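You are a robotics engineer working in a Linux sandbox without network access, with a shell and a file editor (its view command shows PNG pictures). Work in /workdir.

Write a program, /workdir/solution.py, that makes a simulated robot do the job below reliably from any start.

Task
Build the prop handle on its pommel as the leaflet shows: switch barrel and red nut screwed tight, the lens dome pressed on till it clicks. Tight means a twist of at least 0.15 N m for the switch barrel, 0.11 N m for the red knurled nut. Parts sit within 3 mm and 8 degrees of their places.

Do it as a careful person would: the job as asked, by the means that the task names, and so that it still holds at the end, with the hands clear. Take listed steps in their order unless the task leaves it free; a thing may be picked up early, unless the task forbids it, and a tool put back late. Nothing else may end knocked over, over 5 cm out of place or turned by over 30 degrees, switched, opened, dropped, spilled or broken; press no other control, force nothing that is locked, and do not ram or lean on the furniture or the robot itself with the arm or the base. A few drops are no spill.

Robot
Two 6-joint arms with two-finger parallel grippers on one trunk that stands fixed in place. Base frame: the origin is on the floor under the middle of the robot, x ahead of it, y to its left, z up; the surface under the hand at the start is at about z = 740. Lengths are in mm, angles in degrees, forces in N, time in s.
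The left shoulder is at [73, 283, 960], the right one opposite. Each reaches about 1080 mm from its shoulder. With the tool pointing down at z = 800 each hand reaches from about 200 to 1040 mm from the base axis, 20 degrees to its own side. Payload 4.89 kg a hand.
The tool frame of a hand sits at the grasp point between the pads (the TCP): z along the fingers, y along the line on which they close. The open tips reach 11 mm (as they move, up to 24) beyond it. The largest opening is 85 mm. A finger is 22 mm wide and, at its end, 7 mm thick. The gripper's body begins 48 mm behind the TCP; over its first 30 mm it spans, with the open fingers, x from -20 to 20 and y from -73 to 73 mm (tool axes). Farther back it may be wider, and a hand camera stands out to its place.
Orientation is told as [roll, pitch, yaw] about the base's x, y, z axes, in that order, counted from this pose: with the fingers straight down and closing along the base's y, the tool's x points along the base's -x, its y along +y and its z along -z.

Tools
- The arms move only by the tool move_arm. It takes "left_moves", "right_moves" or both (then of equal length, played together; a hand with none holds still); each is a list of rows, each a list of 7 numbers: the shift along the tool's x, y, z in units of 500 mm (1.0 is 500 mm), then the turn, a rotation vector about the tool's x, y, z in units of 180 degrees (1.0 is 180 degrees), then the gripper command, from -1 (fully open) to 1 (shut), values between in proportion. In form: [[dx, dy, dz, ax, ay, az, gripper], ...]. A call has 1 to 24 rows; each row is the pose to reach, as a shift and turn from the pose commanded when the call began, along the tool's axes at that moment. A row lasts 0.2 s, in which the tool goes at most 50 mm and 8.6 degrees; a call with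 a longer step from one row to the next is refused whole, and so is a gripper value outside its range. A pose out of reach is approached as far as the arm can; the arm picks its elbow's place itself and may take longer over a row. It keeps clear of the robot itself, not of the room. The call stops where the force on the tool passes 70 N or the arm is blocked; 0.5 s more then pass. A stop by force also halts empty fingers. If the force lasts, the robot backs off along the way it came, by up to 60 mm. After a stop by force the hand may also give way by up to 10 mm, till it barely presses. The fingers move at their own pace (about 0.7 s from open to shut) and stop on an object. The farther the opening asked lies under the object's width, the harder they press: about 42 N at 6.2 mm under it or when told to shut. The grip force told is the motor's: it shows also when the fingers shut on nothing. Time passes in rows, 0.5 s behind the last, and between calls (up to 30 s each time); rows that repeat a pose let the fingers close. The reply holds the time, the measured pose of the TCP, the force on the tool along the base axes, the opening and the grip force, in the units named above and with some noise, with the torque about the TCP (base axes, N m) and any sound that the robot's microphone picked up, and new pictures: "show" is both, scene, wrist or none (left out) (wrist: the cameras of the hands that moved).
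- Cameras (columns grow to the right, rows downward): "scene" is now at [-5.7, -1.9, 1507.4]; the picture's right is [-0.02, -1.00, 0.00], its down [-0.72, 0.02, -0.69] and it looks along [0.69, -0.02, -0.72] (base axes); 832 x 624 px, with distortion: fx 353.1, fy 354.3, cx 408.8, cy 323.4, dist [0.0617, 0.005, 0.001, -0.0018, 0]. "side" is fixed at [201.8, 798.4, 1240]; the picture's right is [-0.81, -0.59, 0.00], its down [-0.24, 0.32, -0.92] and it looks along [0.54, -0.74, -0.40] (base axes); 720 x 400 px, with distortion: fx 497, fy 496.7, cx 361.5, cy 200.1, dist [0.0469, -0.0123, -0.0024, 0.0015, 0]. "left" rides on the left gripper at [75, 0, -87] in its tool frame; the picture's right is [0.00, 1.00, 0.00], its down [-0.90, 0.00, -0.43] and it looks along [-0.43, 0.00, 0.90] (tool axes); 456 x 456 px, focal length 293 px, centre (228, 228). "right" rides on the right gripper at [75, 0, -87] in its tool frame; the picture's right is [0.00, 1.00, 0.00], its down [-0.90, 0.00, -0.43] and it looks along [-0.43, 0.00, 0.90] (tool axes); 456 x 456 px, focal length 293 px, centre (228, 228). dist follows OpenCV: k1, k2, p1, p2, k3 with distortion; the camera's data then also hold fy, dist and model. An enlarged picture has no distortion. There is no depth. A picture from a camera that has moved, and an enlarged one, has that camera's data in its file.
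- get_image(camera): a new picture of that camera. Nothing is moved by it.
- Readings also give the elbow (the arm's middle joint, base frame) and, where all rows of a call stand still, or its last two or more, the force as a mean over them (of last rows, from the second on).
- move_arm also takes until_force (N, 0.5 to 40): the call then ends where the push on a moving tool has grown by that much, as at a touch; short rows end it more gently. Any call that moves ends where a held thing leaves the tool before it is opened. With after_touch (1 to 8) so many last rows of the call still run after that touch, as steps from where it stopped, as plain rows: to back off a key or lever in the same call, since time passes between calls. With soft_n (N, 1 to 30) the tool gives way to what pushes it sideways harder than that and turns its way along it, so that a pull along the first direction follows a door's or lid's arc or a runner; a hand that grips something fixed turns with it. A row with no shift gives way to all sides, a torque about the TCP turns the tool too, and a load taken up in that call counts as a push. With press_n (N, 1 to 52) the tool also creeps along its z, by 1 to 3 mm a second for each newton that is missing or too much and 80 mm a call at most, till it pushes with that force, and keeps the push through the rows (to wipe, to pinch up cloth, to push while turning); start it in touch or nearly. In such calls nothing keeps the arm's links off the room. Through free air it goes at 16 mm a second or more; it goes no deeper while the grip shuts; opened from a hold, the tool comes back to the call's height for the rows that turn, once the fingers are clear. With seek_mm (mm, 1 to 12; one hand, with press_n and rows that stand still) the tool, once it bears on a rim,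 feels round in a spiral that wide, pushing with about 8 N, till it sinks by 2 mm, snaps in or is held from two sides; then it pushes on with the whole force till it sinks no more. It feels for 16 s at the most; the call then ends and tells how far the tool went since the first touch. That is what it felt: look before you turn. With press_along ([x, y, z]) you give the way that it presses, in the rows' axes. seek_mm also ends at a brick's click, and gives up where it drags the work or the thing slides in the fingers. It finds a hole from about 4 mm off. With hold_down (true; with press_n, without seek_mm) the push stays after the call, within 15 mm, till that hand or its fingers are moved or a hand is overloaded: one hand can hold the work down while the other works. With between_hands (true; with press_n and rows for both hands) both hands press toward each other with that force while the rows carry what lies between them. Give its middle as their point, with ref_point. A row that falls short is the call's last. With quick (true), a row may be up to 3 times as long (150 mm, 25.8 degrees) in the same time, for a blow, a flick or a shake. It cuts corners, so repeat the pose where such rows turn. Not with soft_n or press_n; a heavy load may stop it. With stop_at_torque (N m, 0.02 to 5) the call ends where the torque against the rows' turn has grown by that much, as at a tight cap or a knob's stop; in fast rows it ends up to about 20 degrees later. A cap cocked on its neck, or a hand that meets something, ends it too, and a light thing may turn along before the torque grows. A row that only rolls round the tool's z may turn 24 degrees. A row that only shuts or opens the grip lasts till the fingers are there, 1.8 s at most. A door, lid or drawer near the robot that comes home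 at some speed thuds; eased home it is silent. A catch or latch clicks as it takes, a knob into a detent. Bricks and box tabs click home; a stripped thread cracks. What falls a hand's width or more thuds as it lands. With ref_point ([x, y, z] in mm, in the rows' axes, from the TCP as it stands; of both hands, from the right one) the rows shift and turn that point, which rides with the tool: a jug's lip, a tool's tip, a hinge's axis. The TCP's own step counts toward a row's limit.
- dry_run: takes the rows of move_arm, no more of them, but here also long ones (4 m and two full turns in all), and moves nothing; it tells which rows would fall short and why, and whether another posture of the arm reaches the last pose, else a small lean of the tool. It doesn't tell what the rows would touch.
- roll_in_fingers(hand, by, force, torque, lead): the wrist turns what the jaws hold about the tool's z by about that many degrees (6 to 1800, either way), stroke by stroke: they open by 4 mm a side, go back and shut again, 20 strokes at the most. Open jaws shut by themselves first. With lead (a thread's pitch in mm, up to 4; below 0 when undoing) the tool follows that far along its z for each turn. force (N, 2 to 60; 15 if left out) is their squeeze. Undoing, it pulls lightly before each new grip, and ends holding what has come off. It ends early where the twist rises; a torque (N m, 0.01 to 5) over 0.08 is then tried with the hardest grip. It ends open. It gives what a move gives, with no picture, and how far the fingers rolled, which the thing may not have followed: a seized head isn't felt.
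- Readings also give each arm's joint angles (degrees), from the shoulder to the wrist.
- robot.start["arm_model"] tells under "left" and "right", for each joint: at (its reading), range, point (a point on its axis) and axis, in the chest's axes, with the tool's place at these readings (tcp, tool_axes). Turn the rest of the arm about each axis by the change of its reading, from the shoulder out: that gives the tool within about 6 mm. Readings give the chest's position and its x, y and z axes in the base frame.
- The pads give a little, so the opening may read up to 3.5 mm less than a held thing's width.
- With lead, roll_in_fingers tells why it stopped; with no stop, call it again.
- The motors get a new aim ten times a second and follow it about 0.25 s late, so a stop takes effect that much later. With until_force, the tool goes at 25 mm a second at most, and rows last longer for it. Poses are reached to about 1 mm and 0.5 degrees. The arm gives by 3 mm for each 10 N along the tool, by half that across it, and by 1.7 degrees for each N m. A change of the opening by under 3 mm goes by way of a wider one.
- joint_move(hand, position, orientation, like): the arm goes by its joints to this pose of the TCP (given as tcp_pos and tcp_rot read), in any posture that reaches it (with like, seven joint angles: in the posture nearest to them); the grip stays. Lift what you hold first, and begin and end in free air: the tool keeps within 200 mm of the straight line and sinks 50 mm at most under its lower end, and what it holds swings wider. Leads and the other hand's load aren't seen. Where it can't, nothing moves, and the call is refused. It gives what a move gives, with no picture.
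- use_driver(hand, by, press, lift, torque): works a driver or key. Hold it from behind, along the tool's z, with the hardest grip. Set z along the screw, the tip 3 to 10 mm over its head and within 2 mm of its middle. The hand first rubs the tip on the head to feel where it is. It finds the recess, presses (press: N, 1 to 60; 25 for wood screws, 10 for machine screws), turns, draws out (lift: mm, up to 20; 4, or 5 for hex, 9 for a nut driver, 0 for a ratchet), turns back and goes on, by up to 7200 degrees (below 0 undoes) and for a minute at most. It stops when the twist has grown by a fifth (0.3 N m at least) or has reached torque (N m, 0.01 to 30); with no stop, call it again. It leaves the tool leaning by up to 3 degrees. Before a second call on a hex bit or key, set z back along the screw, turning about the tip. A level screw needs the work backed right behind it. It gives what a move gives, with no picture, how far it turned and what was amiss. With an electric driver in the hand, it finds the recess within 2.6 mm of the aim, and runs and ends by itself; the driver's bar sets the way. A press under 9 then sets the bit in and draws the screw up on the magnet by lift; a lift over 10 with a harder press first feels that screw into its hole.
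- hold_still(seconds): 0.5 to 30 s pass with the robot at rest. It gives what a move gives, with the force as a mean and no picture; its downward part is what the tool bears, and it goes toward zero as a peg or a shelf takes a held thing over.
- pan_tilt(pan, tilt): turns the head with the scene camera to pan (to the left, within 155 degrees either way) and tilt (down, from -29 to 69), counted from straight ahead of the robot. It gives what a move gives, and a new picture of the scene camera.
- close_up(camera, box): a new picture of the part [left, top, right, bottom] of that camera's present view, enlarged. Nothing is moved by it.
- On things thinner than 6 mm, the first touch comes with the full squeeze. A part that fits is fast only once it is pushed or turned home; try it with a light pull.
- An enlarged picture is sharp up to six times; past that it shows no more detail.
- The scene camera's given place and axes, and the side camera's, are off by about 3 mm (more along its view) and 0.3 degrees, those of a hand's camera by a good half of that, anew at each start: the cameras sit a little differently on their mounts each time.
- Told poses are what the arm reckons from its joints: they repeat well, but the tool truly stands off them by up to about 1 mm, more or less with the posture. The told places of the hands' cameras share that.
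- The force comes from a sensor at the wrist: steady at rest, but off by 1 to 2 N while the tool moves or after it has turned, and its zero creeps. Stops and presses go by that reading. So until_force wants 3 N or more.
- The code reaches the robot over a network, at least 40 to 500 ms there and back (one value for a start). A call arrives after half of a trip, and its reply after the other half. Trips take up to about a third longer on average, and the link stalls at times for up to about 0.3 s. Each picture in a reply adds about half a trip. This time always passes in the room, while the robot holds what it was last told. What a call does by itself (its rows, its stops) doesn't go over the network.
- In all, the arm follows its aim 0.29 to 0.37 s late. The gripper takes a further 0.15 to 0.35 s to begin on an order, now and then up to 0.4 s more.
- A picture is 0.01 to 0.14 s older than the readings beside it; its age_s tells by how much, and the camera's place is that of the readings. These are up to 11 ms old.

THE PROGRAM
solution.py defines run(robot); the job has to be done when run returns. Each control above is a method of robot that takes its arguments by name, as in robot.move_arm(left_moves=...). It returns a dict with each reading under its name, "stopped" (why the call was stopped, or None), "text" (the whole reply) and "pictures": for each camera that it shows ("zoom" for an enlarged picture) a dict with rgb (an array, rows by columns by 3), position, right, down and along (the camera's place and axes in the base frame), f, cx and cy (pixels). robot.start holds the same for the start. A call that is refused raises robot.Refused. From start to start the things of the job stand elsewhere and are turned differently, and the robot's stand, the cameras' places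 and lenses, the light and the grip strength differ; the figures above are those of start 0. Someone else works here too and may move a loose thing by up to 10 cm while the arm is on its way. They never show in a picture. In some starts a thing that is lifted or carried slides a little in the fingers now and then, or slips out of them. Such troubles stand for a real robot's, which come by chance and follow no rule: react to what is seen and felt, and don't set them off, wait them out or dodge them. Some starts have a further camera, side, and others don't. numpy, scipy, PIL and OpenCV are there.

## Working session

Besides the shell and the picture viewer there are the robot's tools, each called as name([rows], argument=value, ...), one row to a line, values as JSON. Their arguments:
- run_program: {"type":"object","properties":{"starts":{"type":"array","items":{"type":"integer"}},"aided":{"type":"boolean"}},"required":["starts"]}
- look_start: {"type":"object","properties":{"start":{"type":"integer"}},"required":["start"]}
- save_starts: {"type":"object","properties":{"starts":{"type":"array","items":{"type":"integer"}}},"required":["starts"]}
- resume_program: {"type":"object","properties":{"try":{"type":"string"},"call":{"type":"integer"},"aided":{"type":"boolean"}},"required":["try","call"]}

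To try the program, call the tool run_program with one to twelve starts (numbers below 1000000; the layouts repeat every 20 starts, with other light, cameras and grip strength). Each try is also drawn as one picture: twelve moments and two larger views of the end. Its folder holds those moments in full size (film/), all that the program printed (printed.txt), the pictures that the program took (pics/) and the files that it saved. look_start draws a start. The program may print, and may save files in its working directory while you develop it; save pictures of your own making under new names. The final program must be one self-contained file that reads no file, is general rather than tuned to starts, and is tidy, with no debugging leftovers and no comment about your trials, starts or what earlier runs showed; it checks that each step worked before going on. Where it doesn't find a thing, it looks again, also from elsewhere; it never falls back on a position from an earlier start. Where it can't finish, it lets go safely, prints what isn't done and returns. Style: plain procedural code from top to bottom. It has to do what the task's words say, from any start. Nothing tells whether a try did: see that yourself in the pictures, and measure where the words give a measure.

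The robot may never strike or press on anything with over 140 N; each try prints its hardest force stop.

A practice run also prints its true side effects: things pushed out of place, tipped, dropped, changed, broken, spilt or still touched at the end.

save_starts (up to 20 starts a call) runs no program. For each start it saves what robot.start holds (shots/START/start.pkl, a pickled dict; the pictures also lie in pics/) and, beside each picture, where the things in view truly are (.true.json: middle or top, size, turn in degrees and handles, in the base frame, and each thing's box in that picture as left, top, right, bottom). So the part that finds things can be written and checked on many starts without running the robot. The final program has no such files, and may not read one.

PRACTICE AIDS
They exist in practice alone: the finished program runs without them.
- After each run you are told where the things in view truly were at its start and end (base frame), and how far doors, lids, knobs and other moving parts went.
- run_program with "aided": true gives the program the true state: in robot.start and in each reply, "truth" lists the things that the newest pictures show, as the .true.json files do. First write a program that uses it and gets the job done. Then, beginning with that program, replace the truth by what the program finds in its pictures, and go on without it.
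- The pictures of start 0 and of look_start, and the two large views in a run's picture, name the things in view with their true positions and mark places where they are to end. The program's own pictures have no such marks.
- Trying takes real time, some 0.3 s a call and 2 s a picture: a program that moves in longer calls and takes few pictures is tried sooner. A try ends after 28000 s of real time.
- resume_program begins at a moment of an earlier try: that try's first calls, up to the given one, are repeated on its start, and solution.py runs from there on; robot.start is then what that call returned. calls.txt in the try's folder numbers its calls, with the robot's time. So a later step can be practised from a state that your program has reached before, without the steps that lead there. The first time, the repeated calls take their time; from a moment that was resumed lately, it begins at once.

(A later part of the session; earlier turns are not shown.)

```bash
cd /workdir; cat dev/lib0.py dev/lib1.py
```

```text
import numpy as np, cv2, time, pickle
from scipy.spatial.transform import Rotation
DOWN = np.diag([-1.0, 1.0, -1.0])
def rot(v): return Rotation.from_rotvec(np.radians(np.array(v,float))).as_matrix()
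def rpy(r,p,y): return Rotation.from_euler('xyz',[r,p,y],degrees=True).as_matrix()@DOWN
S={}
def pose(hand,r=None):
    r=r or S['r']
    return np.array(r[hand+'_tcp_pos']), rpy(*r[hand+'_tcp_rot'])
def gcmd(gap): return float(np.clip(1-2*gap/85,-1,1))
def brief(hand,tag=''):
    r=S['r']
    extra=[l for l in r['text'].split('\n') if not l.startswith(('t:','left_','right_','chest','head'))]
    print(tag,hand,'t',r['t'],r[hand+'_tcp_pos'],r[hand+'_tcp_rot'],'F',r[hand+'_contact_force'],'T',r[hand+'_ft_torque'],'gap',r[hand+'_finger_gap'],r[hand+'_gripper_force'],'stop',r['stopped'],extra)
def move(robot,hand,p=None,R=None,gap=None,step=45,turn=8,hold=0,**kw):
    if gap is not None: S[hand+'gap']=gap
    g=gcmd(S.get(hand+'gap',85))
    while True:
        p0,R0=pose(hand)
        pp=p0 if p is None else np.array(p,float); RR=R0 if R is None else R
        d=R0.T@(pp-p0); w=np.degrees(Rotation.from_matrix(R0.T@RR).as_rotvec())
        n=max(1,int(np.ceil(max(np.linalg.norm(d)/step,np.linalg.norm(w)/turn))))
        rows=[[*map(float,d*i/n/500),*map(float,w*i/n/180),g] for i in range(1,min(n,24)+1)]
        rows=(rows+[rows[-1]]*hold)[:24]
        S['r']=robot.move_arm(**{hand+'_moves':rows},**kw)
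        if n<=24 or S['r']['stopped']: return S['r']
def project(c,P):
    d=np.asarray(P,float)-np.array(c['position'])
    z=d@np.array(c['along']); x=d@np.array(c['right'])/z; y=d@np.array(c['down'])/z
    if c.get('dist') is not None:
        k1,k2,p1,p2,k3=c['dist']; r2=x*x+y*y; s=1+k1*r2+k2*r2**2+k3*r2**3
        x,y=x*s+2*p1*x*y+p2*(r2+2*x*x), y*s+p1*(r2+2*y*y)+2*p2*x*y
    return np.stack([c['cx']+c['f']*x,c['cy']+c.get('fy',c['f'])*y],-1)
def handcam(robot,hand):
    c=robot.start['pictures'][hand] if robot.start.get('pictures') and hand in robot.start['pictures'] else None
    p,R=pose(hand)
    return dict(position=p+R@[75,0,-87],right=R@[0,1,0],down=R@[-.9026,0,-.4305],along=R@[-.4305,0,.9026],f=c['f'] if c else 293,cx=228,cy=228)
def zoom(robot,hand,P,half):
    c=handcam(robot,hand); u=project(c,P); h=half*c['f']/((np.array(P)-c['position'])@c['along'])
    r=robot.close_up(camera=hand,box=[float(x) for x in (u[0]-h,u[1]-h,u[0]+h,u[1]+h)])
    return r
def rough_holder(c):
    xs,ys=np.meshgrid(np.arange(550,950,2.),np.arange(-250,250,2.),indexing='ij')
    u=project(c,np.stack([xs,ys,xs*0+769],-1)).astype(np.float32)
    im=cv2.remap(c['rgb'],u[...,0],u[...,1],1).astype(np.float32)
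    im/=np.median(im,(0,1))
    m=cv2.blur(np.clip(im[...,0]-im[...,2],0,0.6),(35,35))
    k=np.unravel_index(m.argmax(),m.shape); return np.array([xs[k],ys[k],769])
class Log:
    def __init__(s,robot): s._r=robot; s.start=robot.start; s.Refused=robot.Refused; s.f=open('log.pkl','wb'); pickle.dump(('start',{},robot.start),s.f)
    def __getattr__(s,n):
        def f(**kw):
            r=getattr(s._r,n)(**kw); pickle.dump((n,kw,r),s.f); s.f.flush(); return r
        return f
    def note(s,*a): pickle.dump(('note',a,{}),s.f); s.f.flush()
MOUNT=frame([75,0,-87.5],np.array([[0,1,0],[-np.cos(np.radians(25.5)),0,-np.sin(np.radians(25.5))],[-np.sin(np.radians(25.5)),0,np.cos(np.radians(25.5))]]).T)
def padm(yi=42.6,yo=49,zt=10.8,zr=-26.25,xf=11,xb=-11,zt2=7.1,yi2=43.9,zp=-48,xp=9.3,zr2=-26.55):
    E=[]
    for s in(1,-1):
        E+=[line((xb,s*yi,zr+1),(xb,s*yi,zt-3)),line((xb+3,s*yi,zt),(xf-4,s*yi,zt),.7),line((xf,s*(yi+1),zt2),(xf,s*(yo-.5),zt2),.4),
            line((xf,s*yo,zt-4),(xf,s*yo,zr+2)),line((xf,s*yi2,zt-4),(xf,s*yi2,zr+2)),line((xb,s*(yi+.5),zr),(xb,s*(yi+3.5),zr),.4),
            line((xp,s*9,zp),(xp,s*14,zp),.4),line((xf,s*44.5,zr2),(xf,s*48.5,zr2),.4)]
    E=np.vstack(E); return lambda eye:E
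def tipm(eye): return np.vstack(lathe_edges([(0,-25),(3.95,-25),(3.95,-2.15),(3.05,0),(0,0)],eye,.4))
def octa(r,h,step=2):
    c=[(r*np.cos(k*np.pi/4),r*np.sin(k*np.pi/4),h) for k in range(9)]
    return [line(c[k],c[k+1],step) for k in range(8)]
def holdm(eye): return np.vstack(octa(45,0)+octa(18.5,2.6))
def ringm(r,H,c,cz,rh=5.35,rb=4.5,hz=.85):
    prof=[(0,-H/2),(r-c,-H/2),(r,-H/2+cz),(r,H/2-cz),(r-c,H/2),(0,H/2)] if c>0 else [(0,-H/2),(r,-H/2),(r,H/2),(0,H/2)]
    return lambda eye: np.vstack(lathe_edges(prof,eye)+[arc(rh,H/2,step=.7),arc(rb,H/2-hz,step=.7)])
def domem(r=10.5,H=17,h0=6.8):
    a=np.linspace(0,np.pi/2,10)
    prof=[(0,-H/2),(r,-H/2)]+list(zip(r*np.cos(a),h0-H/2+(H-h0)*np.sin(a)))
    return lambda eye: np.vstack(lathe_edges(prof,eye,.6)+[arc(r,h0-H/2,np.arctan2(eye[1],eye[0])-1.3,np.arctan2(eye[1],eye[0])+1.3,.6)])
def barm(eye): return np.vstack(lathe_edges([(0,-55.5),(17.75,-55.5),(17.75,-18.3),(17,-17.5),(0,-17.5)],eye)+lathe_edges([(0,-17),(3.95,-17),(3.95,53.35),(3.05,55.5),(0,55.5)],eye))
FIX={}; AIM={}; GAP={}
def meas(h): p,R=pose(h); return frame(p,R)
def calibrate(robot,h):
    c=robot.get_image(camera=h)['pictures'][h]
    K,s=fit(padm(),[make_view(c['rgb'],MOUNT,c['f'],(c['cx'],c['cy']))],frame(),[2,2,2,.3,.3,.3])
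    FIX[h]=inv(K)@MOUNT; AIM[h]=meas(h); GAP[h]=85
def look(robot,h,P,half):
    C=meas(h)@FIX[h]; q=apply(inv(C),P); u=228+293.4*q[:2]/q[2]; w=half*293.4/q[2]; u=np.clip(u,w,456-w)
    c=robot.close_up(camera=h,box=[float(x) for x in (u[0]-w,u[1]-w,u[0]+w,u[1]+w)])['pictures']['zoom']
    tool=told(c)@inv(MOUNT); tool[:3,3]=meas(h)[:3,3]
    return make_view(c['rgb'],tool@FIX[h],c['f'],(c['cx'],c['cy']))
def rv(R): return np.degrees(Rotation.from_matrix(R).as_rotvec())
def say(h,tag=''):
    r=S['r']; M=meas(h)
    extra=[l[:230] for l in r['text'].split('\n') if not l.startswith(('t:','left_','right_','chest','head','right joints','left joints'))]
    print(tag,'t',r['t'],r[h+'_tcp_pos'],'yaw',r[h+'_tcp_rot'][2],'err',np.round(M[:3,3]-AIM[h][:3,3],1),np.round(rv(M[:3,:3]@AIM[h][:3,:3].T),1),'F',r[h+'_contact_force'],'Tz',r[h+'_ft_torque'][2],'gap',r[h+'_finger_gap'],r[h+'_gripper_force'],*extra)
def go(robot,h,p=None,R=None,gap=None,step=45,ang=8,hold=0,tag=None,**kw):
    if gap is not None: GAP[h]=gap
    g=gcmd(GAP[h]); A=AIM[h]
    T=frame(A[:3,3] if p is None else p,A[:3,:3] if R is None else R)
    D=inv(A)@T; d=D[:3,3]; w=rv(D[:3,:3])
    n=max(1,int(np.ceil(max(np.linalg.norm(d)/step,np.linalg.norm(w)/ang)-1e-6)))
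    rows=[[*map(float,np.round(d*i/n/500,8)),*map(float,np.round(w*i/n/180,8)),g] for i in range(1,n+1)]
    S['r']=robot.move_arm(**{h+'_moves':rows+[rows[-1]]*hold},**kw); AIM[h]=T
    if tag is not None: say(h,tag)
    if S['r']['stopped'] or 'press_n' in kw: AIM[h][2,3]=meas(h)[2,3]
    return S['r']
def tipz(gap): return 24.6-57.15+np.sqrt(57.15**2-((gap-10)/2)**2)
```

```bash
cd /workdir && cat dev/t4.py dev/dv.py dev/util.py dev/log.py dev/sub.py dev/mont.py dev/e8.py dev/e9.py; ls runs
```

```text
import os; os.environ['OPENBLAS_NUM_THREADS']='1'
import sys,time; sys.path.insert(0,'/workdir/dev')
from util import *
from t1 import stitch
from lib0 import rough_holder
from v1 import told
for f in('a_base','b_vision'): exec(compile(open(f'/workdir/src/{f}.py').read(),f,'exec'))
def draw(view,edges,T,im,col=(0,0,255)):
    E=edges(apply(inv(T),view['camera'][:3,3]))
    for u in project(view,apply(T,E[:,:3])):
        if abs(u).max()<5000: cv2.circle(im,(int(round(u[0]*16)),int(round(u[1]*16))),7,col,-1,cv2.LINE_AA,4)
def centre(p): return apply(p['pose'],{BARREL:(0,0,35.5)}.get(p['kind'],(0,0,0)))
ims=[]
for s in map(int,sys.argv[1:]):
    sh=[c for _,_,c in shots(f'010_start{s}')]; c=stitch(sh[1:-2]); H=rough_holder(sh[0])
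    H0=np.array([round((H[0]-637)/50)*50+637.5,round((H[1]+2)/50)*50-2,740])
    t0=time.time()
    v=make_view(c['rgb'],told(c),c['f'],(c['cx'],c['cy']))
    T,sc=fit(board_outline,[v],frame(H0),[6,6,6,.3,.3,1],rounds=4,tries=80)
    world.update(board=frame(H0,about(Z,yaw(T))),built=[],loose=[]); v['camera']=world['board']@inv(T)@v['camera']
    E=lines(leaflet_corners()*(.4,1,.4),4)
    L,ls=best_of([fit(lambda e:E,[v],frame(H0+[185,y,0]),[20,25,0,0,0,5],rounds=5) for y in(-100,-50,0,50,100)]); world['leaflet']=L
    find_parts(v)
    print('start',s,'spots',len(world['spots']),'n',len(world['loose']),'%.1fs'%(time.time()-t0))
    im=np.ascontiguousarray(c['rgb'][:,:,::-1]); draw(v,board_outline,world['board'],im)
    for p in world['spots']: cv2.circle(im,tuple(project(v,p).astype(int).tolist()),3,(0,255,255),-1)
    for p in world['loose']: draw(v,partial(part_outline,p['kind']),p['pose'],im)
    ok=[]
    for t in (TT:=truth(s)):
        near=[p for p in world['options'] if norm(centre(p)-t['centre'])<25 ]
        got=[p for p in world['loose'] if p['kind'] in t['name'] and norm(centre(p)-t['centre'])<25]
        if not got or norm(centre(got[0])-t['centre'])>(9 if 'collar' in t['name'] else 4) or abs(tilt(got[0]['pose'])-t['tilt'])>6 or near[0] is not got[0] or (len(near)>1 and near[1]['kind']!=near[0]['kind'] and near[1]['score']>near[0]['score']-.08):
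            print('  ','OK ' if got else 'MISS',t['name'],t['centre'],t['tilt'],[(p['kind'][:5],round(float(p['score']),2),(centre(p)-t['centre']).round().tolist(),round(tilt(p['pose']))) for p in near[:3]])
        if got: ok.append(f"{t['name'][:3]}{got[0]['score']:.2f}")
    print('   ',*sorted(ok,key=lambda s:s[3:])[:5],'false',[(p['kind'][:5],round(float(p['score']),2)) for p in world['options'] if min(norm(centre(p)-t['centre']) for t in TT)>45][:3])
    ims.append(im[:520,200:-200])
mont(ims[:4],'/tmp/m.png',1)
import os; os.environ['OPENBLAS_NUM_THREADS']='1'
import sys,time; sys.path.insert(0,'/workdir/dev')
from util import *
for _f in sorted(glob.glob('/workdir/src/*.py')): exec(compile(open(_f).read(),_f,'exec'))
cv2.setNumThreads(1); np.set_printoptions(precision=2,suppress=True,linewidth=200)
def bright(view): return np.ascontiguousarray((255*(view['rgb'][:,:,::-1]/255.)**.7).astype(np.uint8))
def draw(view,edges,T,im=None,col=(0,0,255),r=10):
    if im is None: im=bright(view)
    E=edges(apply(inv(T),view['camera'][:3,3]))
    for u in project(view,apply(T,E[:,:3])):
        if abs(u).max()<5000: cv2.circle(im,(int(round(u[0]*16)),int(round(u[1]*16))),r,col,-1,cv2.LINE_AA,4)
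    return im
def revive(v): return make_view(v['rgb'],v['camera'],v['f'],v['centre']+.5)
import json,cv2,numpy as np,sys,glob,pickle,os
sys.path.insert(0,'/workdir/dev')
from mont import mont
def load(f):
    c=json.load(open(f[:-4]+'.json')); c={k:(np.array(v) if isinstance(v,list) else v) for k,v in c.items()}
    c['rgb']=cv2.imread(f)[:,:,::-1].copy(); return c
def ray(c,u):
    d=c['along']+c['right']*(u[0]-c['cx'])/c['f']+c['down']*(u[1]-c['cy'])/c.get('fy',c['f']); return d/np.linalg.norm(d)
def tri(obs):
    A=np.zeros((3,3));b=np.zeros(3)
    for c,u in obs:
        d=ray(c,u);M=np.eye(3)-np.outer(d,d);A+=M;b+=M@c['position']
    return np.linalg.solve(A,b)
def onz(c,u,z):
    d=ray(c,u); return c['position']+d*(z-c['position'][2])/d[2]
def truth(s):
    d={}
    for f in sorted(glob.glob(f'/workdir/shots/{s%20}/pics/*.true.json')):
        for t in json.load(open(f))['things']: d[(t['name'],tuple(t['centre']))]=t
    return list(d.values())
def readlog(d):
    out=[]
    with open(f'/workdir/runs/{d}/log.pkl','rb') as f:
        while True:
            try: out.append(pickle.load(f))
            except EOFError: return out
def shots(d):
    note=None;last=None;out=[]
    for n,kw,r in readlog(d):
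        if n=='note': note=kw; continue
        if 'left_tcp_pos' in r: last=r
        if n in('close_up','get_image'): out.append((note,last,list(r['pictures'].values())[0]))
    return out
import pickle as _pk
class Log:
    def __init__(s,robot): s._r=robot; s.start=robot.start; s.Refused=robot.Refused; s.f=open('log.pkl','wb'); _pk.dump(('start',{},robot.start),s.f); s.n=0
    def __getattr__(s,n):
        def f(**kw):
            r=getattr(s._r,n)(**kw); s.n+=1; s.last=r; _pk.dump((n,kw,r),s.f); s.f.flush(); return r
        return f
    def note(s,*a): _pk.dump(('note',a,{}),s.f); s.f.flush()
import re
def sub(f,a,b,n=1):
    p=f'/workdir/src/{f}.py'; s=open(p).read(); assert s.count(a)>=1,('missing',a); assert n==0 or s.count(a)==n,(s.count(a),a); open(p,'w').write(s.replace(a,b))
def redef(f,text):
    """replace top-level functions by name; new ones go after the previously replaced one"""
    p=f'/workdir/src/{f}.py'; s=open(p).read(); pos=len(s)
    for part in re.split(r'(?m)^(?=def )',text):
        if not part.strip(): continue
        name=re.match(r'def (\w+)',part)[1]; part=part.rstrip()+'\n\n\n'
        m=re.search(rf'(?ms)^def {name}\(.*?(?=^\S|\Z)',s)
        a,b=m.span() if m else (pos,pos)
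        s=s[:a]+part+s[b:]; pos=a+len(part)
    open(p,'w').write(s)
def undef(f,*names):
    p=f'/workdir/src/{f}.py'; s=open(p).read()
    for name in names:
        s,n=re.subn(rf'(?ms)^def {name}\(.*?(?=^\S|\Z)','',s); assert n==1,name
    open(p,'w').write(s)
import sys,cv2,numpy as np,os
def mont(ims,out,cols=4,size=None):
    h=max(i.shape[0] for i in ims); w=max(i.shape[1] for i in ims)
    if size: 
        ims=[cv2.resize(i,None,fx=size/max(i.shape[:2]),fy=size/max(i.shape[:2]),interpolation=cv2.INTER_AREA) for i in ims]
        h=max(i.shape[0] for i in ims); w=max(i.shape[1] for i in ims)
    rows=(len(ims)+cols-1)//cols
    M=np.zeros((rows*h,cols*w,3),np.uint8)
    for k,i in enumerate(ims): M[k//cols*h:k//cols*h+i.shape[0],k%cols*w:k%cols*w+i.shape[1]]=i
    cv2.imwrite(out,M)
if __name__=='__main__':
    ims=[]
    for f in sys.argv[3:]:
        i=cv2.imread(f); cv2.putText(i,os.path.basename(f)[:-4],(4,18),0,0.6,(0,255,255),1); ims.append(i)
    mont(ims,'/tmp/m.png',int(sys.argv[1]),int(sys.argv[2]))
def run(robot):
    robot=Log(robot)
    S['r']=robot.start
    rows={}
    for h,y in(('left',320),('right',-320)):
        p,R=pose(h); d=R.T@(np.array([480,y,1200])-p)
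        rows[h+'_moves']=[[*map(float,d*i/9/500),0,0,0,-1] for i in range(1,10)]
    robot.move_arm(**rows)
    c=robot.get_image(camera='scene')['pictures']['scene']
    H=rough_holder(c)
    u=project(c,H+np.array([(x,y,-29) for x in(-300,340) for y in(-630,0,630)]))
    lo=np.maximum(u.min(0),0); hi=np.minimum(u.max(0),[832,624]); w=(hi[1]-lo[1])*4/3
    for x in np.linspace(lo[0],hi[0]-w,int(np.ceil((hi[0]-lo[0])/w/.97))):
        robot.close_up(camera='scene',box=[float(v) for v in(x,lo[1],x+w,hi[1])])
    for h in('left','right'): robot.get_image(camera=h)
def run(robot):
    robot=Log(robot)
    rig.update(robot=robot,reply=robot.start,gap=dict(left=OPEN,right=OPEN),lens={},held={})
    B=frame((641.5,-215.6,771),about(Z,-56))
    world.update(board=frame((787.5,-2,740)),built=[],loose=[dict(kind=BARREL,pose=B)],leaflet=frame((956,82,740),about(Z,-6.7)))
    h='right'; calibrate(h); views=[]
    def shot(name,P,az,lean,back,half):
        R=about(Z,az+180)@about(Y,-lean)@DOWN; T=frame(P,R)@frame((-10,0,-back))
        if clearance(h,T[None],hand_spheres(85,85),obstacles(h))[0]<8: print('skip',name,az,lean); return
        travel(h,T); v=hand_view(h,np.array(P,float),half); views.append((name,{k:v[k] for k in('rgb','camera','f','centre')}))
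        print(name,az,lean,rig['reply']['t'],np.round(place(tool(h)-T),1),np.round(posture(h,tool(h))['angles']),rig['reply']['right_joint angles'][4:],np.round(posture(h,tool(h))['joints'][-1]-rig['reply']['right_elbow']))
    for az,lean,back in((-56,0,125),(-90,0,125),(-90,25,90),(-56,25,80),(-140,35,60)): shot('bar',place(B),az,lean,back,36)
    for az,lean in((-150,0),(-130,35),(-130,50),(-100,45)): shot('emi',(823,-274,760),az,lean,45,30)
    for az,lean in((180,0),(170,30),(-110,40)): shot('dome',(849,-155,760),az,lean,45,22)
    for az,lean in((-160,0),(180,25),(180,45)): shot('nut',(639,-332,757),az,lean,45,24)
    park(h); _pk.dump(views,open('views.pkl','wb'))
002_start0
003_start0
004_start0
004_start19
004_start4
004_start8
005_start1
005_start10
005_start13
006_start0
007_start0
008_start0
009_start0
010_start0
010_start12
010_start17
010_start19
010_start2
010_start4
010_start6
010_start7
010_start8
010_start9
011_start0
```

View /workdir/start0/pics/000_scene.png

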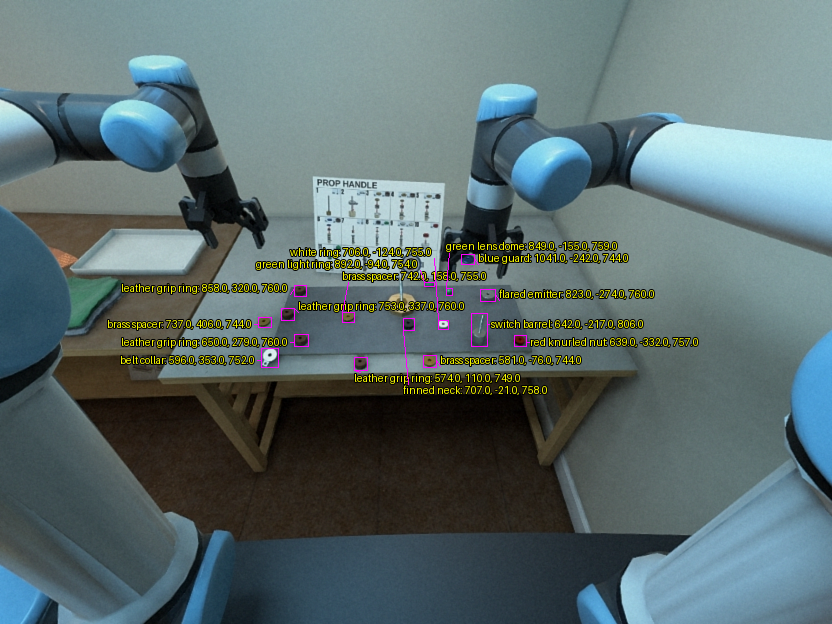

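```bash
cd /workdir && cat dev/e5.py dev/e6.py dev/e7.py; cat dev/t1.py
```

```text
np.set_printoptions(precision=2,suppress=True)
def pick(robot,h,P,m,D,H,top=960):
    P=np.array(P,float)
    go(robot,h,[P[0],P[1],top],gap=D+16); go(robot,h,P+[0,0,65],hold=1)
    T,s=fit(m,[look(robot,h,P,D/2+10)],frame(P),[3,3,1,2,2,0],rounds=4); print('seen',T[:3,3],s)
    z=P[2]-H/2+1.5+tipz(D)
    go(robot,h,[T[0,3],T[1,3],z+20],tag='pre'); go(robot,h,[T[0,3],T[1,3],z],step=5,until_force=6,tag='down')
    G=inv(meas(h))@T
    go(robot,h,gap=0,tag='shut'); go(robot,h,[T[0,3],T[1,3],top])
    return G
def inhand(robot,h,G,m,D):
    T,s=fit(m,[look(robot,h,(meas(h)@G)[:3,3],D/2+8)],meas(h)@G,[1,1,1,2,2,0]); G2=inv(meas(h))@T
    print('in hand',G[:3,3],G2[:3,3],np.degrees(G2[:2,2]),s); return G2
def run(robot):
    robot=Log(robot)
    S['r']=robot.start; h='right'; calibrate(robot,h)
    tip=np.array([787,-2,899.])
    V=[]
    for d in[(-10,-30,50),(-10,30,50)]:
        go(robot,h,tip+d,rpy(0,0,0),hold=1,tag='look'); V.append(look(robot,h,tip,20))
    U,s=fit(tipm,V,frame(tip),[2,2,2,.1,.1,0],rounds=4); tip=U[:3,3]; print('tip',tip,s)
    for d in[(0,0,50),(0,0,49),(0,0,48),(1,0,48),(1,0,48),(0,0,50),(0,0,49)]: go(robot,h,tip+d,tag='small')
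    for d in[(0,0,48),(0,0,45),(1,0,45),(1,.3,45),(0,0,60)]: go(robot,h,tip+d,until_force=5,tag='guarded')
    m=ringm(14.5,8,.6,.7); G=pick(robot,h,[706,-124,755],m,29,8)
    go(robot,h,tip+[0,0,45],hold=1); G=inhand(robot,h,G,m,29)
    off=-AIM[h][:3,:3]@G[:3,3]+[0,0,4]
    go(robot,h,tip+off+[0,0,4],tag='over'); go(robot,h,tip+off+[0,0,-12],step=2,until_force=5,tag='on')
    go(robot,h,tip+off+[0,0,-64],step=5,until_force=8,tag='down'); robot.get_image(camera=h)
    go(robot,h,gap=45,tag='open'); go(robot,h,tip+[0,0,80]); robot.get_image(camera=h)
    P=np.array([642,-217,806.5])
    go(robot,h,P+[0,0,170]); V=[]
    for d in[(-10,-30,100),(-10,30,100)]:
        go(robot,h,P+d,hold=1); V.append(look(robot,h,P+[0,0,55],20))
    U,s=fit(tipm,V,frame(P+[0,0,55.5]),[2,2,2,.1,.1,0],rounds=4); B=U[:3,3]; print('barrel tip',B,s)
    go(robot,h,B+[0,0,35],gap=25); go(robot,h,B+[0,0,-10],step=5,until_force=6,tag='down'); go(robot,h,gap=0,tag='shut')
    go(robot,h,B+[0,0,170]); go(robot,h,tip+[0,0,110],tag='over'); robot.get_image(camera=h)
    c=robot.start['pictures']['scene']; u=project0(c,tip+[0,0,30]); box=[float(x) for x in(u[0]-69,u[1]-52,u[0]+69,u[1]+52)]
    robot.close_up(camera='scene',box=box)
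    go(robot,h,tip+[0,0,85],step=1.5,until_force=5,tag='touch')
    go(robot,h,hold=5,press_n=8,tag='press')
    print([t for t in robot.close_up(camera='scene',box=box)['truth'] if t['name'][:3] in('swi','whi')])
    go(robot,h,R=rpy(0,0,-120),ang=20,press_n=6,tag='turn')
    print([t for t in robot.close_up(camera='scene',box=box)['truth'] if t['name'][:3] in('swi','whi')])
    S['r']=robot.roll_in_fingers(hand=h,by=720,lead=1.25,force=30,torque=0.2); say(h,'roll'); print(S['r']['text'])
    print([t for t in robot.close_up(camera='scene',box=box)['truth'] if t['name'][:3] in('swi','whi')])
def run(robot):
    robot=Log(robot)
    S['r']=robot.start if 'right_tcp_pos' in robot.start else robot.hold_still(seconds=.5); h='right'; AIM[h]=meas(h); GAP[h]=14
    tr=lambda:print([(t['name'][:5],t['centre'],t['yaw'],t['tilt'],t['foot_top_z']) for t in robot.close_up(camera='scene',box=[330,200,470,305])['truth'] if t['centre'][2]>770])
    AIM[h]=frame([787.5,-2.1,991.4],rpy(0,0,-120))
    for k in range(4):
        go(robot,h,R=rpy(0,0,150),ang=23,gap=16); go(robot,h,gap=0,tag='shut')
        go(robot,h,AIM[h][:3,3]-[0,0,1.25*.75],R=rpy(0,0,15),ang=15,stop_at_torque=.1,tag='turn')
        if S['r']['stopped']: break
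        go(robot,h,R=rpy(0,0,-120),ang=15,stop_at_torque=.1,tag='turn')
        if S['r']['stopped']: break
        go(robot,h,gap=16); go(robot,h,R=rpy(0,0,15),ang=23)
    AIM[h]=meas(h); go(robot,h,gap=40); tr()
    go(robot,h,[770,-2,1050]); go(robot,h,[700,-100,1050],rpy(0,0,0),gap=85,hold=1); A=AIM[h]; calibrate(robot,h); AIM[h]=A
    tip=np.array([787.5,-2,998.]); V=[]
    for d in[(-10,-20,50),(-10,20,50)]:
        go(robot,h,tip+d,rpy(0,0,0),hold=1); V.append(look(robot,h,tip,20))
    U,s=fit(tipm,V,frame(tip),[1,1,3,.1,.1,0],rounds=4); tip=U[:3,3]; print('tip',tip,s)
    m=ringm(14.2,12,.4,1.1,5,4.25); G=pick(robot,h,[639,-332,757],m,29,10,1050)
    go(robot,h,tip+[0,0,45],hold=1); G=inhand(robot,h,G,m,29)
    off=-AIM[h][:3,:3]@G[:3,3]+[0,0,6]
    go(robot,h,tip+off+[0,0,3],tag='over'); go(robot,h,tip+off+[0,0,-12],step=1.5,until_force=5,tag='on'); tr()
    go(robot,h,R=rpy(0,0,-120),ang=20,press_n=4,tag='turn'); tr()
    go(robot,h,gap=38); tr()
    for k in range(5):
        go(robot,h,R=rpy(0,0,15),ang=23); go(robot,h,R=rpy(0,0,150),ang=23); go(robot,h,gap=0)
        go(robot,h,AIM[h][:3,3]-[0,0,1.25*.375],R=rpy(0,0,15),ang=20,stop_at_torque=.1)
        go(robot,h,AIM[h][:3,3]-[0,0,1.25*.375],R=rpy(0,0,-120),ang=20,stop_at_torque=.1,tag='turn')
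        go(robot,h,gap=38)
    tr(); go(robot,h,tip+[0,0,50]); go(robot,h,R=rpy(0,0,0),ang=23)
    m=domem(); G=pick(robot,h,[849,-155,759.5],m,21,18,1030)
    go(robot,h,tip+[0,0,45],hold=1); G=inhand(robot,h,G,m,21)
    off=-AIM[h][:3,:3]@G[:3,3]+[0,0,8.5]
    go(robot,h,tip+off+[0,0,3],tag='over'); go(robot,h,tip+off+[0,0,-12],step=1.5,until_force=4,tag='on'); tr()
    for n in(10,20,30):
        go(robot,h,hold=6,press_n=n,tag='press')
    tr(); go(robot,h,gap=40); go(robot,h,tip+[0,0,60]); tr()
def run(robot):
    robot=Log(robot)
    S['r']=robot.hold_still(seconds=.5); h='right'; AIM[h]=meas(h); GAP[h]=14
    tr=lambda:print([(t['name'][:5],t['centre'],t['yaw'],t['foot_top_z']) for t in robot.close_up(camera='scene',box=[330,200,470,305])['truth'] if t['centre'][2]>770])
    def spin(a,ang=23,dz=0,**kw): return go(robot,h,AIM[h][:3,3]-[0,0,dz],R=turn([0,0,a])@AIM[h][:3,:3],ang=ang,**kw)
    def tz(): r=S['r']; return (r[h+'_tcp_rot'][2],r[h+'_ft_torque'][2],r[h+'_contact_force'][2],r.get('heard',''))
    def screw(opn,n):
        for k in range(n):
            go(robot,h,gap=opn); y=S['r'][h+'_tcp_rot'][2]; spin((150-y)/2); spin((150-y)/2); a=tz(); go(robot,h,gap=0); b=tz()
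            for j in range(2):
                if spin(-120,15,1.25/3,stop_at_torque=.08)['stopped']: say(h,'stop'); AIM[h]=meas(h); return
            print(a,b,tz(),S['r'][h+'_tcp_pos'])
    screw(16,5); tr()
    for k in range(12): spin(-3,1.5); print(tz(),end=' ')
    tr(); go(robot,h,gap=30); print('open',tz()); tr()
    go(robot,h,[770,-2,1050]); go(robot,h,[700,-100,1050],rpy(0,0,0),gap=85,hold=1,tag='up'); calibrate(robot,h)
    tip=np.array([787.75,-2.1,1000.])
    m=ringm(14.2,12,.4,1.1,5,4.25); G=pick(robot,h,[639,-332,757],m,29,10,1050)
    go(robot,h,tip+[0,0,45],hold=1); G=inhand(robot,h,G,m,29)
    off=-AIM[h][:3,:3]@G[:3,3]+[0,0,6]
    go(robot,h,tip+off+[0,0,3],tag='over'); go(robot,h,tip+off+[0,0,-22],step=1.5,until_force=5,tag='on'); tr()
    spin(-100,15,.35,tag='first')
    screw(38,12); tr()
    for k in range(50):
        spin(-3 if k<20 else -6,3); print(tz(),end=' ')
        if S['r'].get('heard') or S['r'][h+'_tcp_rot'][2]<-140: break
    tr(); go(robot,h,gap=40); print('open',tz()); tr()
    print('\n'*20+' '*1500)
import sys; sys.path.insert(0,'/workdir/dev')
from util import *
def stitch(tiles):
    f=np.mean([t['f'] for t in tiles])
    lo=np.min([(-t['cx']/t['f'],-t['cy']/t['f']) for t in tiles],0)*f
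    hi=np.max([((t['rgb'].shape[1]-t['cx'])/t['f'],(t['rgb'].shape[0]-t['cy'])/t['f']) for t in tiles],0)*f
    w,h=(hi-lo).astype(int); rgb=np.zeros((h,w,3),np.uint8)
    for t in tiles:
        k=f/t['f']
        cv2.warpAffine(t['rgb'],np.array([[k,0,-lo[0]-.5-k*(t['cx']-.5)],[0,k,-lo[1]-.5-k*(t['cy']-.5)]]),(w,h),rgb,cv2.INTER_LINEAR,cv2.BORDER_TRANSPARENT)
    return dict(tiles[0],rgb=rgb,f=f,cx=-lo[0],cy=-lo[1])
if __name__=='__main__':
    ims=[]
    for s in (6,8,17):
        t=[c for _,_,c in shots(f'010_start{s}')][1:-2]
        print([(round(c['f']),round(c['cx']),round(c['cy'])) for c in t])
        ims.append(stitch(t)['rgb'][:,:,::-1])
    mont(ims,'/tmp/m.png',1,1900)
```

```bash
cd /workdir/dev && (python t4.py 0 2 4 6 7 > /tmp/a.txt &  python t4.py 8 9 12 17 19 > /tmp/b.txt; wait); cat /tmp/a.txt /tmp/b.txt
```

```text
start 0 spots 18 n 16 10.3s
   OK  belt collar [596.0, 353.0, 752.0] 21 [('belt ', 0.81, [10.0, 1.0, -1.0], 20), ('finne', 0.63, [8.0, -1.0, 1.0], 22), ('switc', 0.43, [17.0, 4.0, -9.0], 136)]
    swi0.49 gre0.53 whi0.72 fla0.72 gre0.72 false [('white', 0.53), ('belt ', 0.5), ('brass', 0.46)]
start 2 spots 17 n 16 8.3s
   MISS belt collar [571.0, 354.0, 745.0] 0 [('belt ', 0.74, [-5.0, -1.0, 0.0], 0), ('finne', 0.67, [-8.0, -3.0, 2.0], 0), ('flare', 0.44, [-13.0, -8.0, 7.0], 14)]
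   MISS switch barrel [761.0, -210.0, 806.0] 0 []
   OK  green lens dome [724.0, -424.0, 753.0] 36 [('lens ', 0.79, [-4.0, 3.0, 0.0], 48)]
    whi0.76 blu0.79 fin0.79 gre0.79 fla0.80 false [('belt ', 0.87), ('white', 0.8), ('flare', 0.65)]
start 4 spots 16 n 16 6.8s
   OK  leather grip ring [805.0, 84.0, 749.0] 0 [('leath', 0.62, [-2.0, -0.0, 0.0], 0), ('brass', 0.6, [9.0, 1.0, -5.0], 0)]
   OK  leather grip ring [498.0, -20.0, 756.0] 29 [('leath', 0.71, [2.0, 0.0, 0.0], 34), ('brass', 0.66, [6.0, 0.0, -8.0], 14)]
   MISS switch barrel [859.0, -258.0, 772.0] 73 [('switc', 0.56, [-2.0, -1.0, -0.0], 75)]
    lea0.62 red0.63 lea0.71 gre0.72 gre0.73 false [('switc', 0.64), ('switc', 0.6), ('finne', 0.5)]
start 6 spots 16 n 16 6.0s
   OK  green lens dome [462.0, 123.0, 759.0] 0 [('lens ', 0.77, [-1.0, -0.0, -0.0], 35)]
    fin0.59 swi0.64 bra0.70 gre0.70 blu0.71 false [('switc', 0.57), ('belt ', 0.44), ('finne', 0.41)]
start 7 spots 16 n 16 7.5s
   OK  belt collar [557.0, 271.0, 756.0] 0 [('belt ', 0.79, [7.0, 6.0, 0.0], 0), ('finne', 0.65, [3.0, 5.0, 2.0], 0)]
   OK  finned neck [819.0, -276.0, 758.0] 0 [('finne', 0.82, [-4.0, 0.0, 0.0], 0), ('belt ', 0.53, [0.0, -1.0, -2.0], 0)]
   OK  white ring [632.0, -353.0, 744.0] 0 [('white', 0.69, [-4.0, 2.0, 0.0], 0)]
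   OK  flared emitter [848.0, 81.0, 755.0] 38 [('belt ', 0.73, [-10.0, -6.0, 0.0], 43), ('white', 0.53, [-18.0, 1.0, 8.0], 41), ('flare', 0.5, [-8.0, -4.0, 5.0], 139)]
   MISS green lens dome [862.0, -74.0, 748.0] 0 []
    fla0.50 swi0.55 whi0.69 gre0.70 lea0.74 false [('switc', 0.53)]
start 8 spots 17 n 15 9.5s
   MISS belt collar [920.0, 298.0, 745.0] 0 [('belt ', 0.57, [2.0, 4.0, 0.0], 0), ('finne', 0.41, [-4.0, 2.0, 2.0], 0)]
   MISS switch barrel [899.0, 34.0, 782.0] 59 [('switc', 0.45, [-2.0, 2.0, 1.0], 60)]
    bra0.52 blu0.62 lea0.70 lea0.71 fla0.72 false [('flare', 0.47), ('leath', 0.45), ('finne', 0.44)]
start 9 spots 17 n 16 7.8s
   MISS belt collar [751.0, 236.0, 751.0] 21 [('belt ', 0.7, [-12.0, -12.0, 5.0], 44), ('finne', 0.51, [-10.0, -0.0, 6.0], 46), ('white', 0.49, [-8.0, -16.0, 1.0], 44)]
   MISS switch barrel [706.0, -428.0, 806.0] 0 [('switc', 0.67, [-3.0, -1.0, 0.0], 0)]
   OK  green lens dome [732.0, -219.0, 759.0] 0 [('lens ', 0.74, [-10.0, 2.0, 5.0], 52)]
    whi0.73 gre0.74 blu0.77 lea0.80 lea0.80 false [('belt ', 0.86), ('white', 0.79), ('switc', 0.69)]
start 12 spots 19 n 16 9.9s
   OK  belt collar [543.0, 227.0, 751.0] 19 [('belt ', 0.82, [9.0, 4.0, -1.0], 18), ('leath', 0.58, [7.0, 3.0, 6.0], 40), ('finne', 0.52, [7.0, 4.0, 2.0], 21)]
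   MISS finned neck [642.0, -304.0, 758.0] 0 [('finne', 0.65, [-2.0, 1.0, 0.0], 0), ('white', 0.49, [-21.0, 8.0, 7.0], 89)]
    blu0.57 swi0.60 bra0.62 red0.67 gre0.75 false [('white', 0.65), ('finne', 0.65), ('switc', 0.62)]
start 17 spots 17 n 16 6.2s
   OK  leather grip ring [850.0, 318.0, 755.0] 26 [('leath', 0.53, [-2.0, -0.0, -0.0], 26), ('brass', 0.47, [13.0, 2.0, -1.0], 39)]
   MISS switch barrel [523.0, -111.0, 795.0] 0 [('switc', 0.5, [0.0, 2.0, 0.0], 0)]
    lea0.53 red0.63 lea0.64 fla0.65 gre0.69 false [('belt ', 0.63), ('switc', 0.58), ('finne', 0.52)]
start 19 spots 16 n 16 5.4s
   OK  belt collar [789.0, 244.0, 756.0] 0 [('belt ', 0.66, [-5.0, -5.0, 0.0], 0), ('finne', 0.61, [-10.0, -6.0, 2.0], 0)]
   MISS switch barrel [436.0, -264.0, 757.0] 90 [('switc', 0.55, [-0.0, 2.0, 1.0], 89)]
    bel0.66 fin0.69 lea0.70 gre0.70 red0.77 false [('switc', 0.65), ('switc', 0.56)]
```

```bash
cd /workdir/dev && python t4.py 2 9 12 >/dev/null
```

```text
(no output)
```

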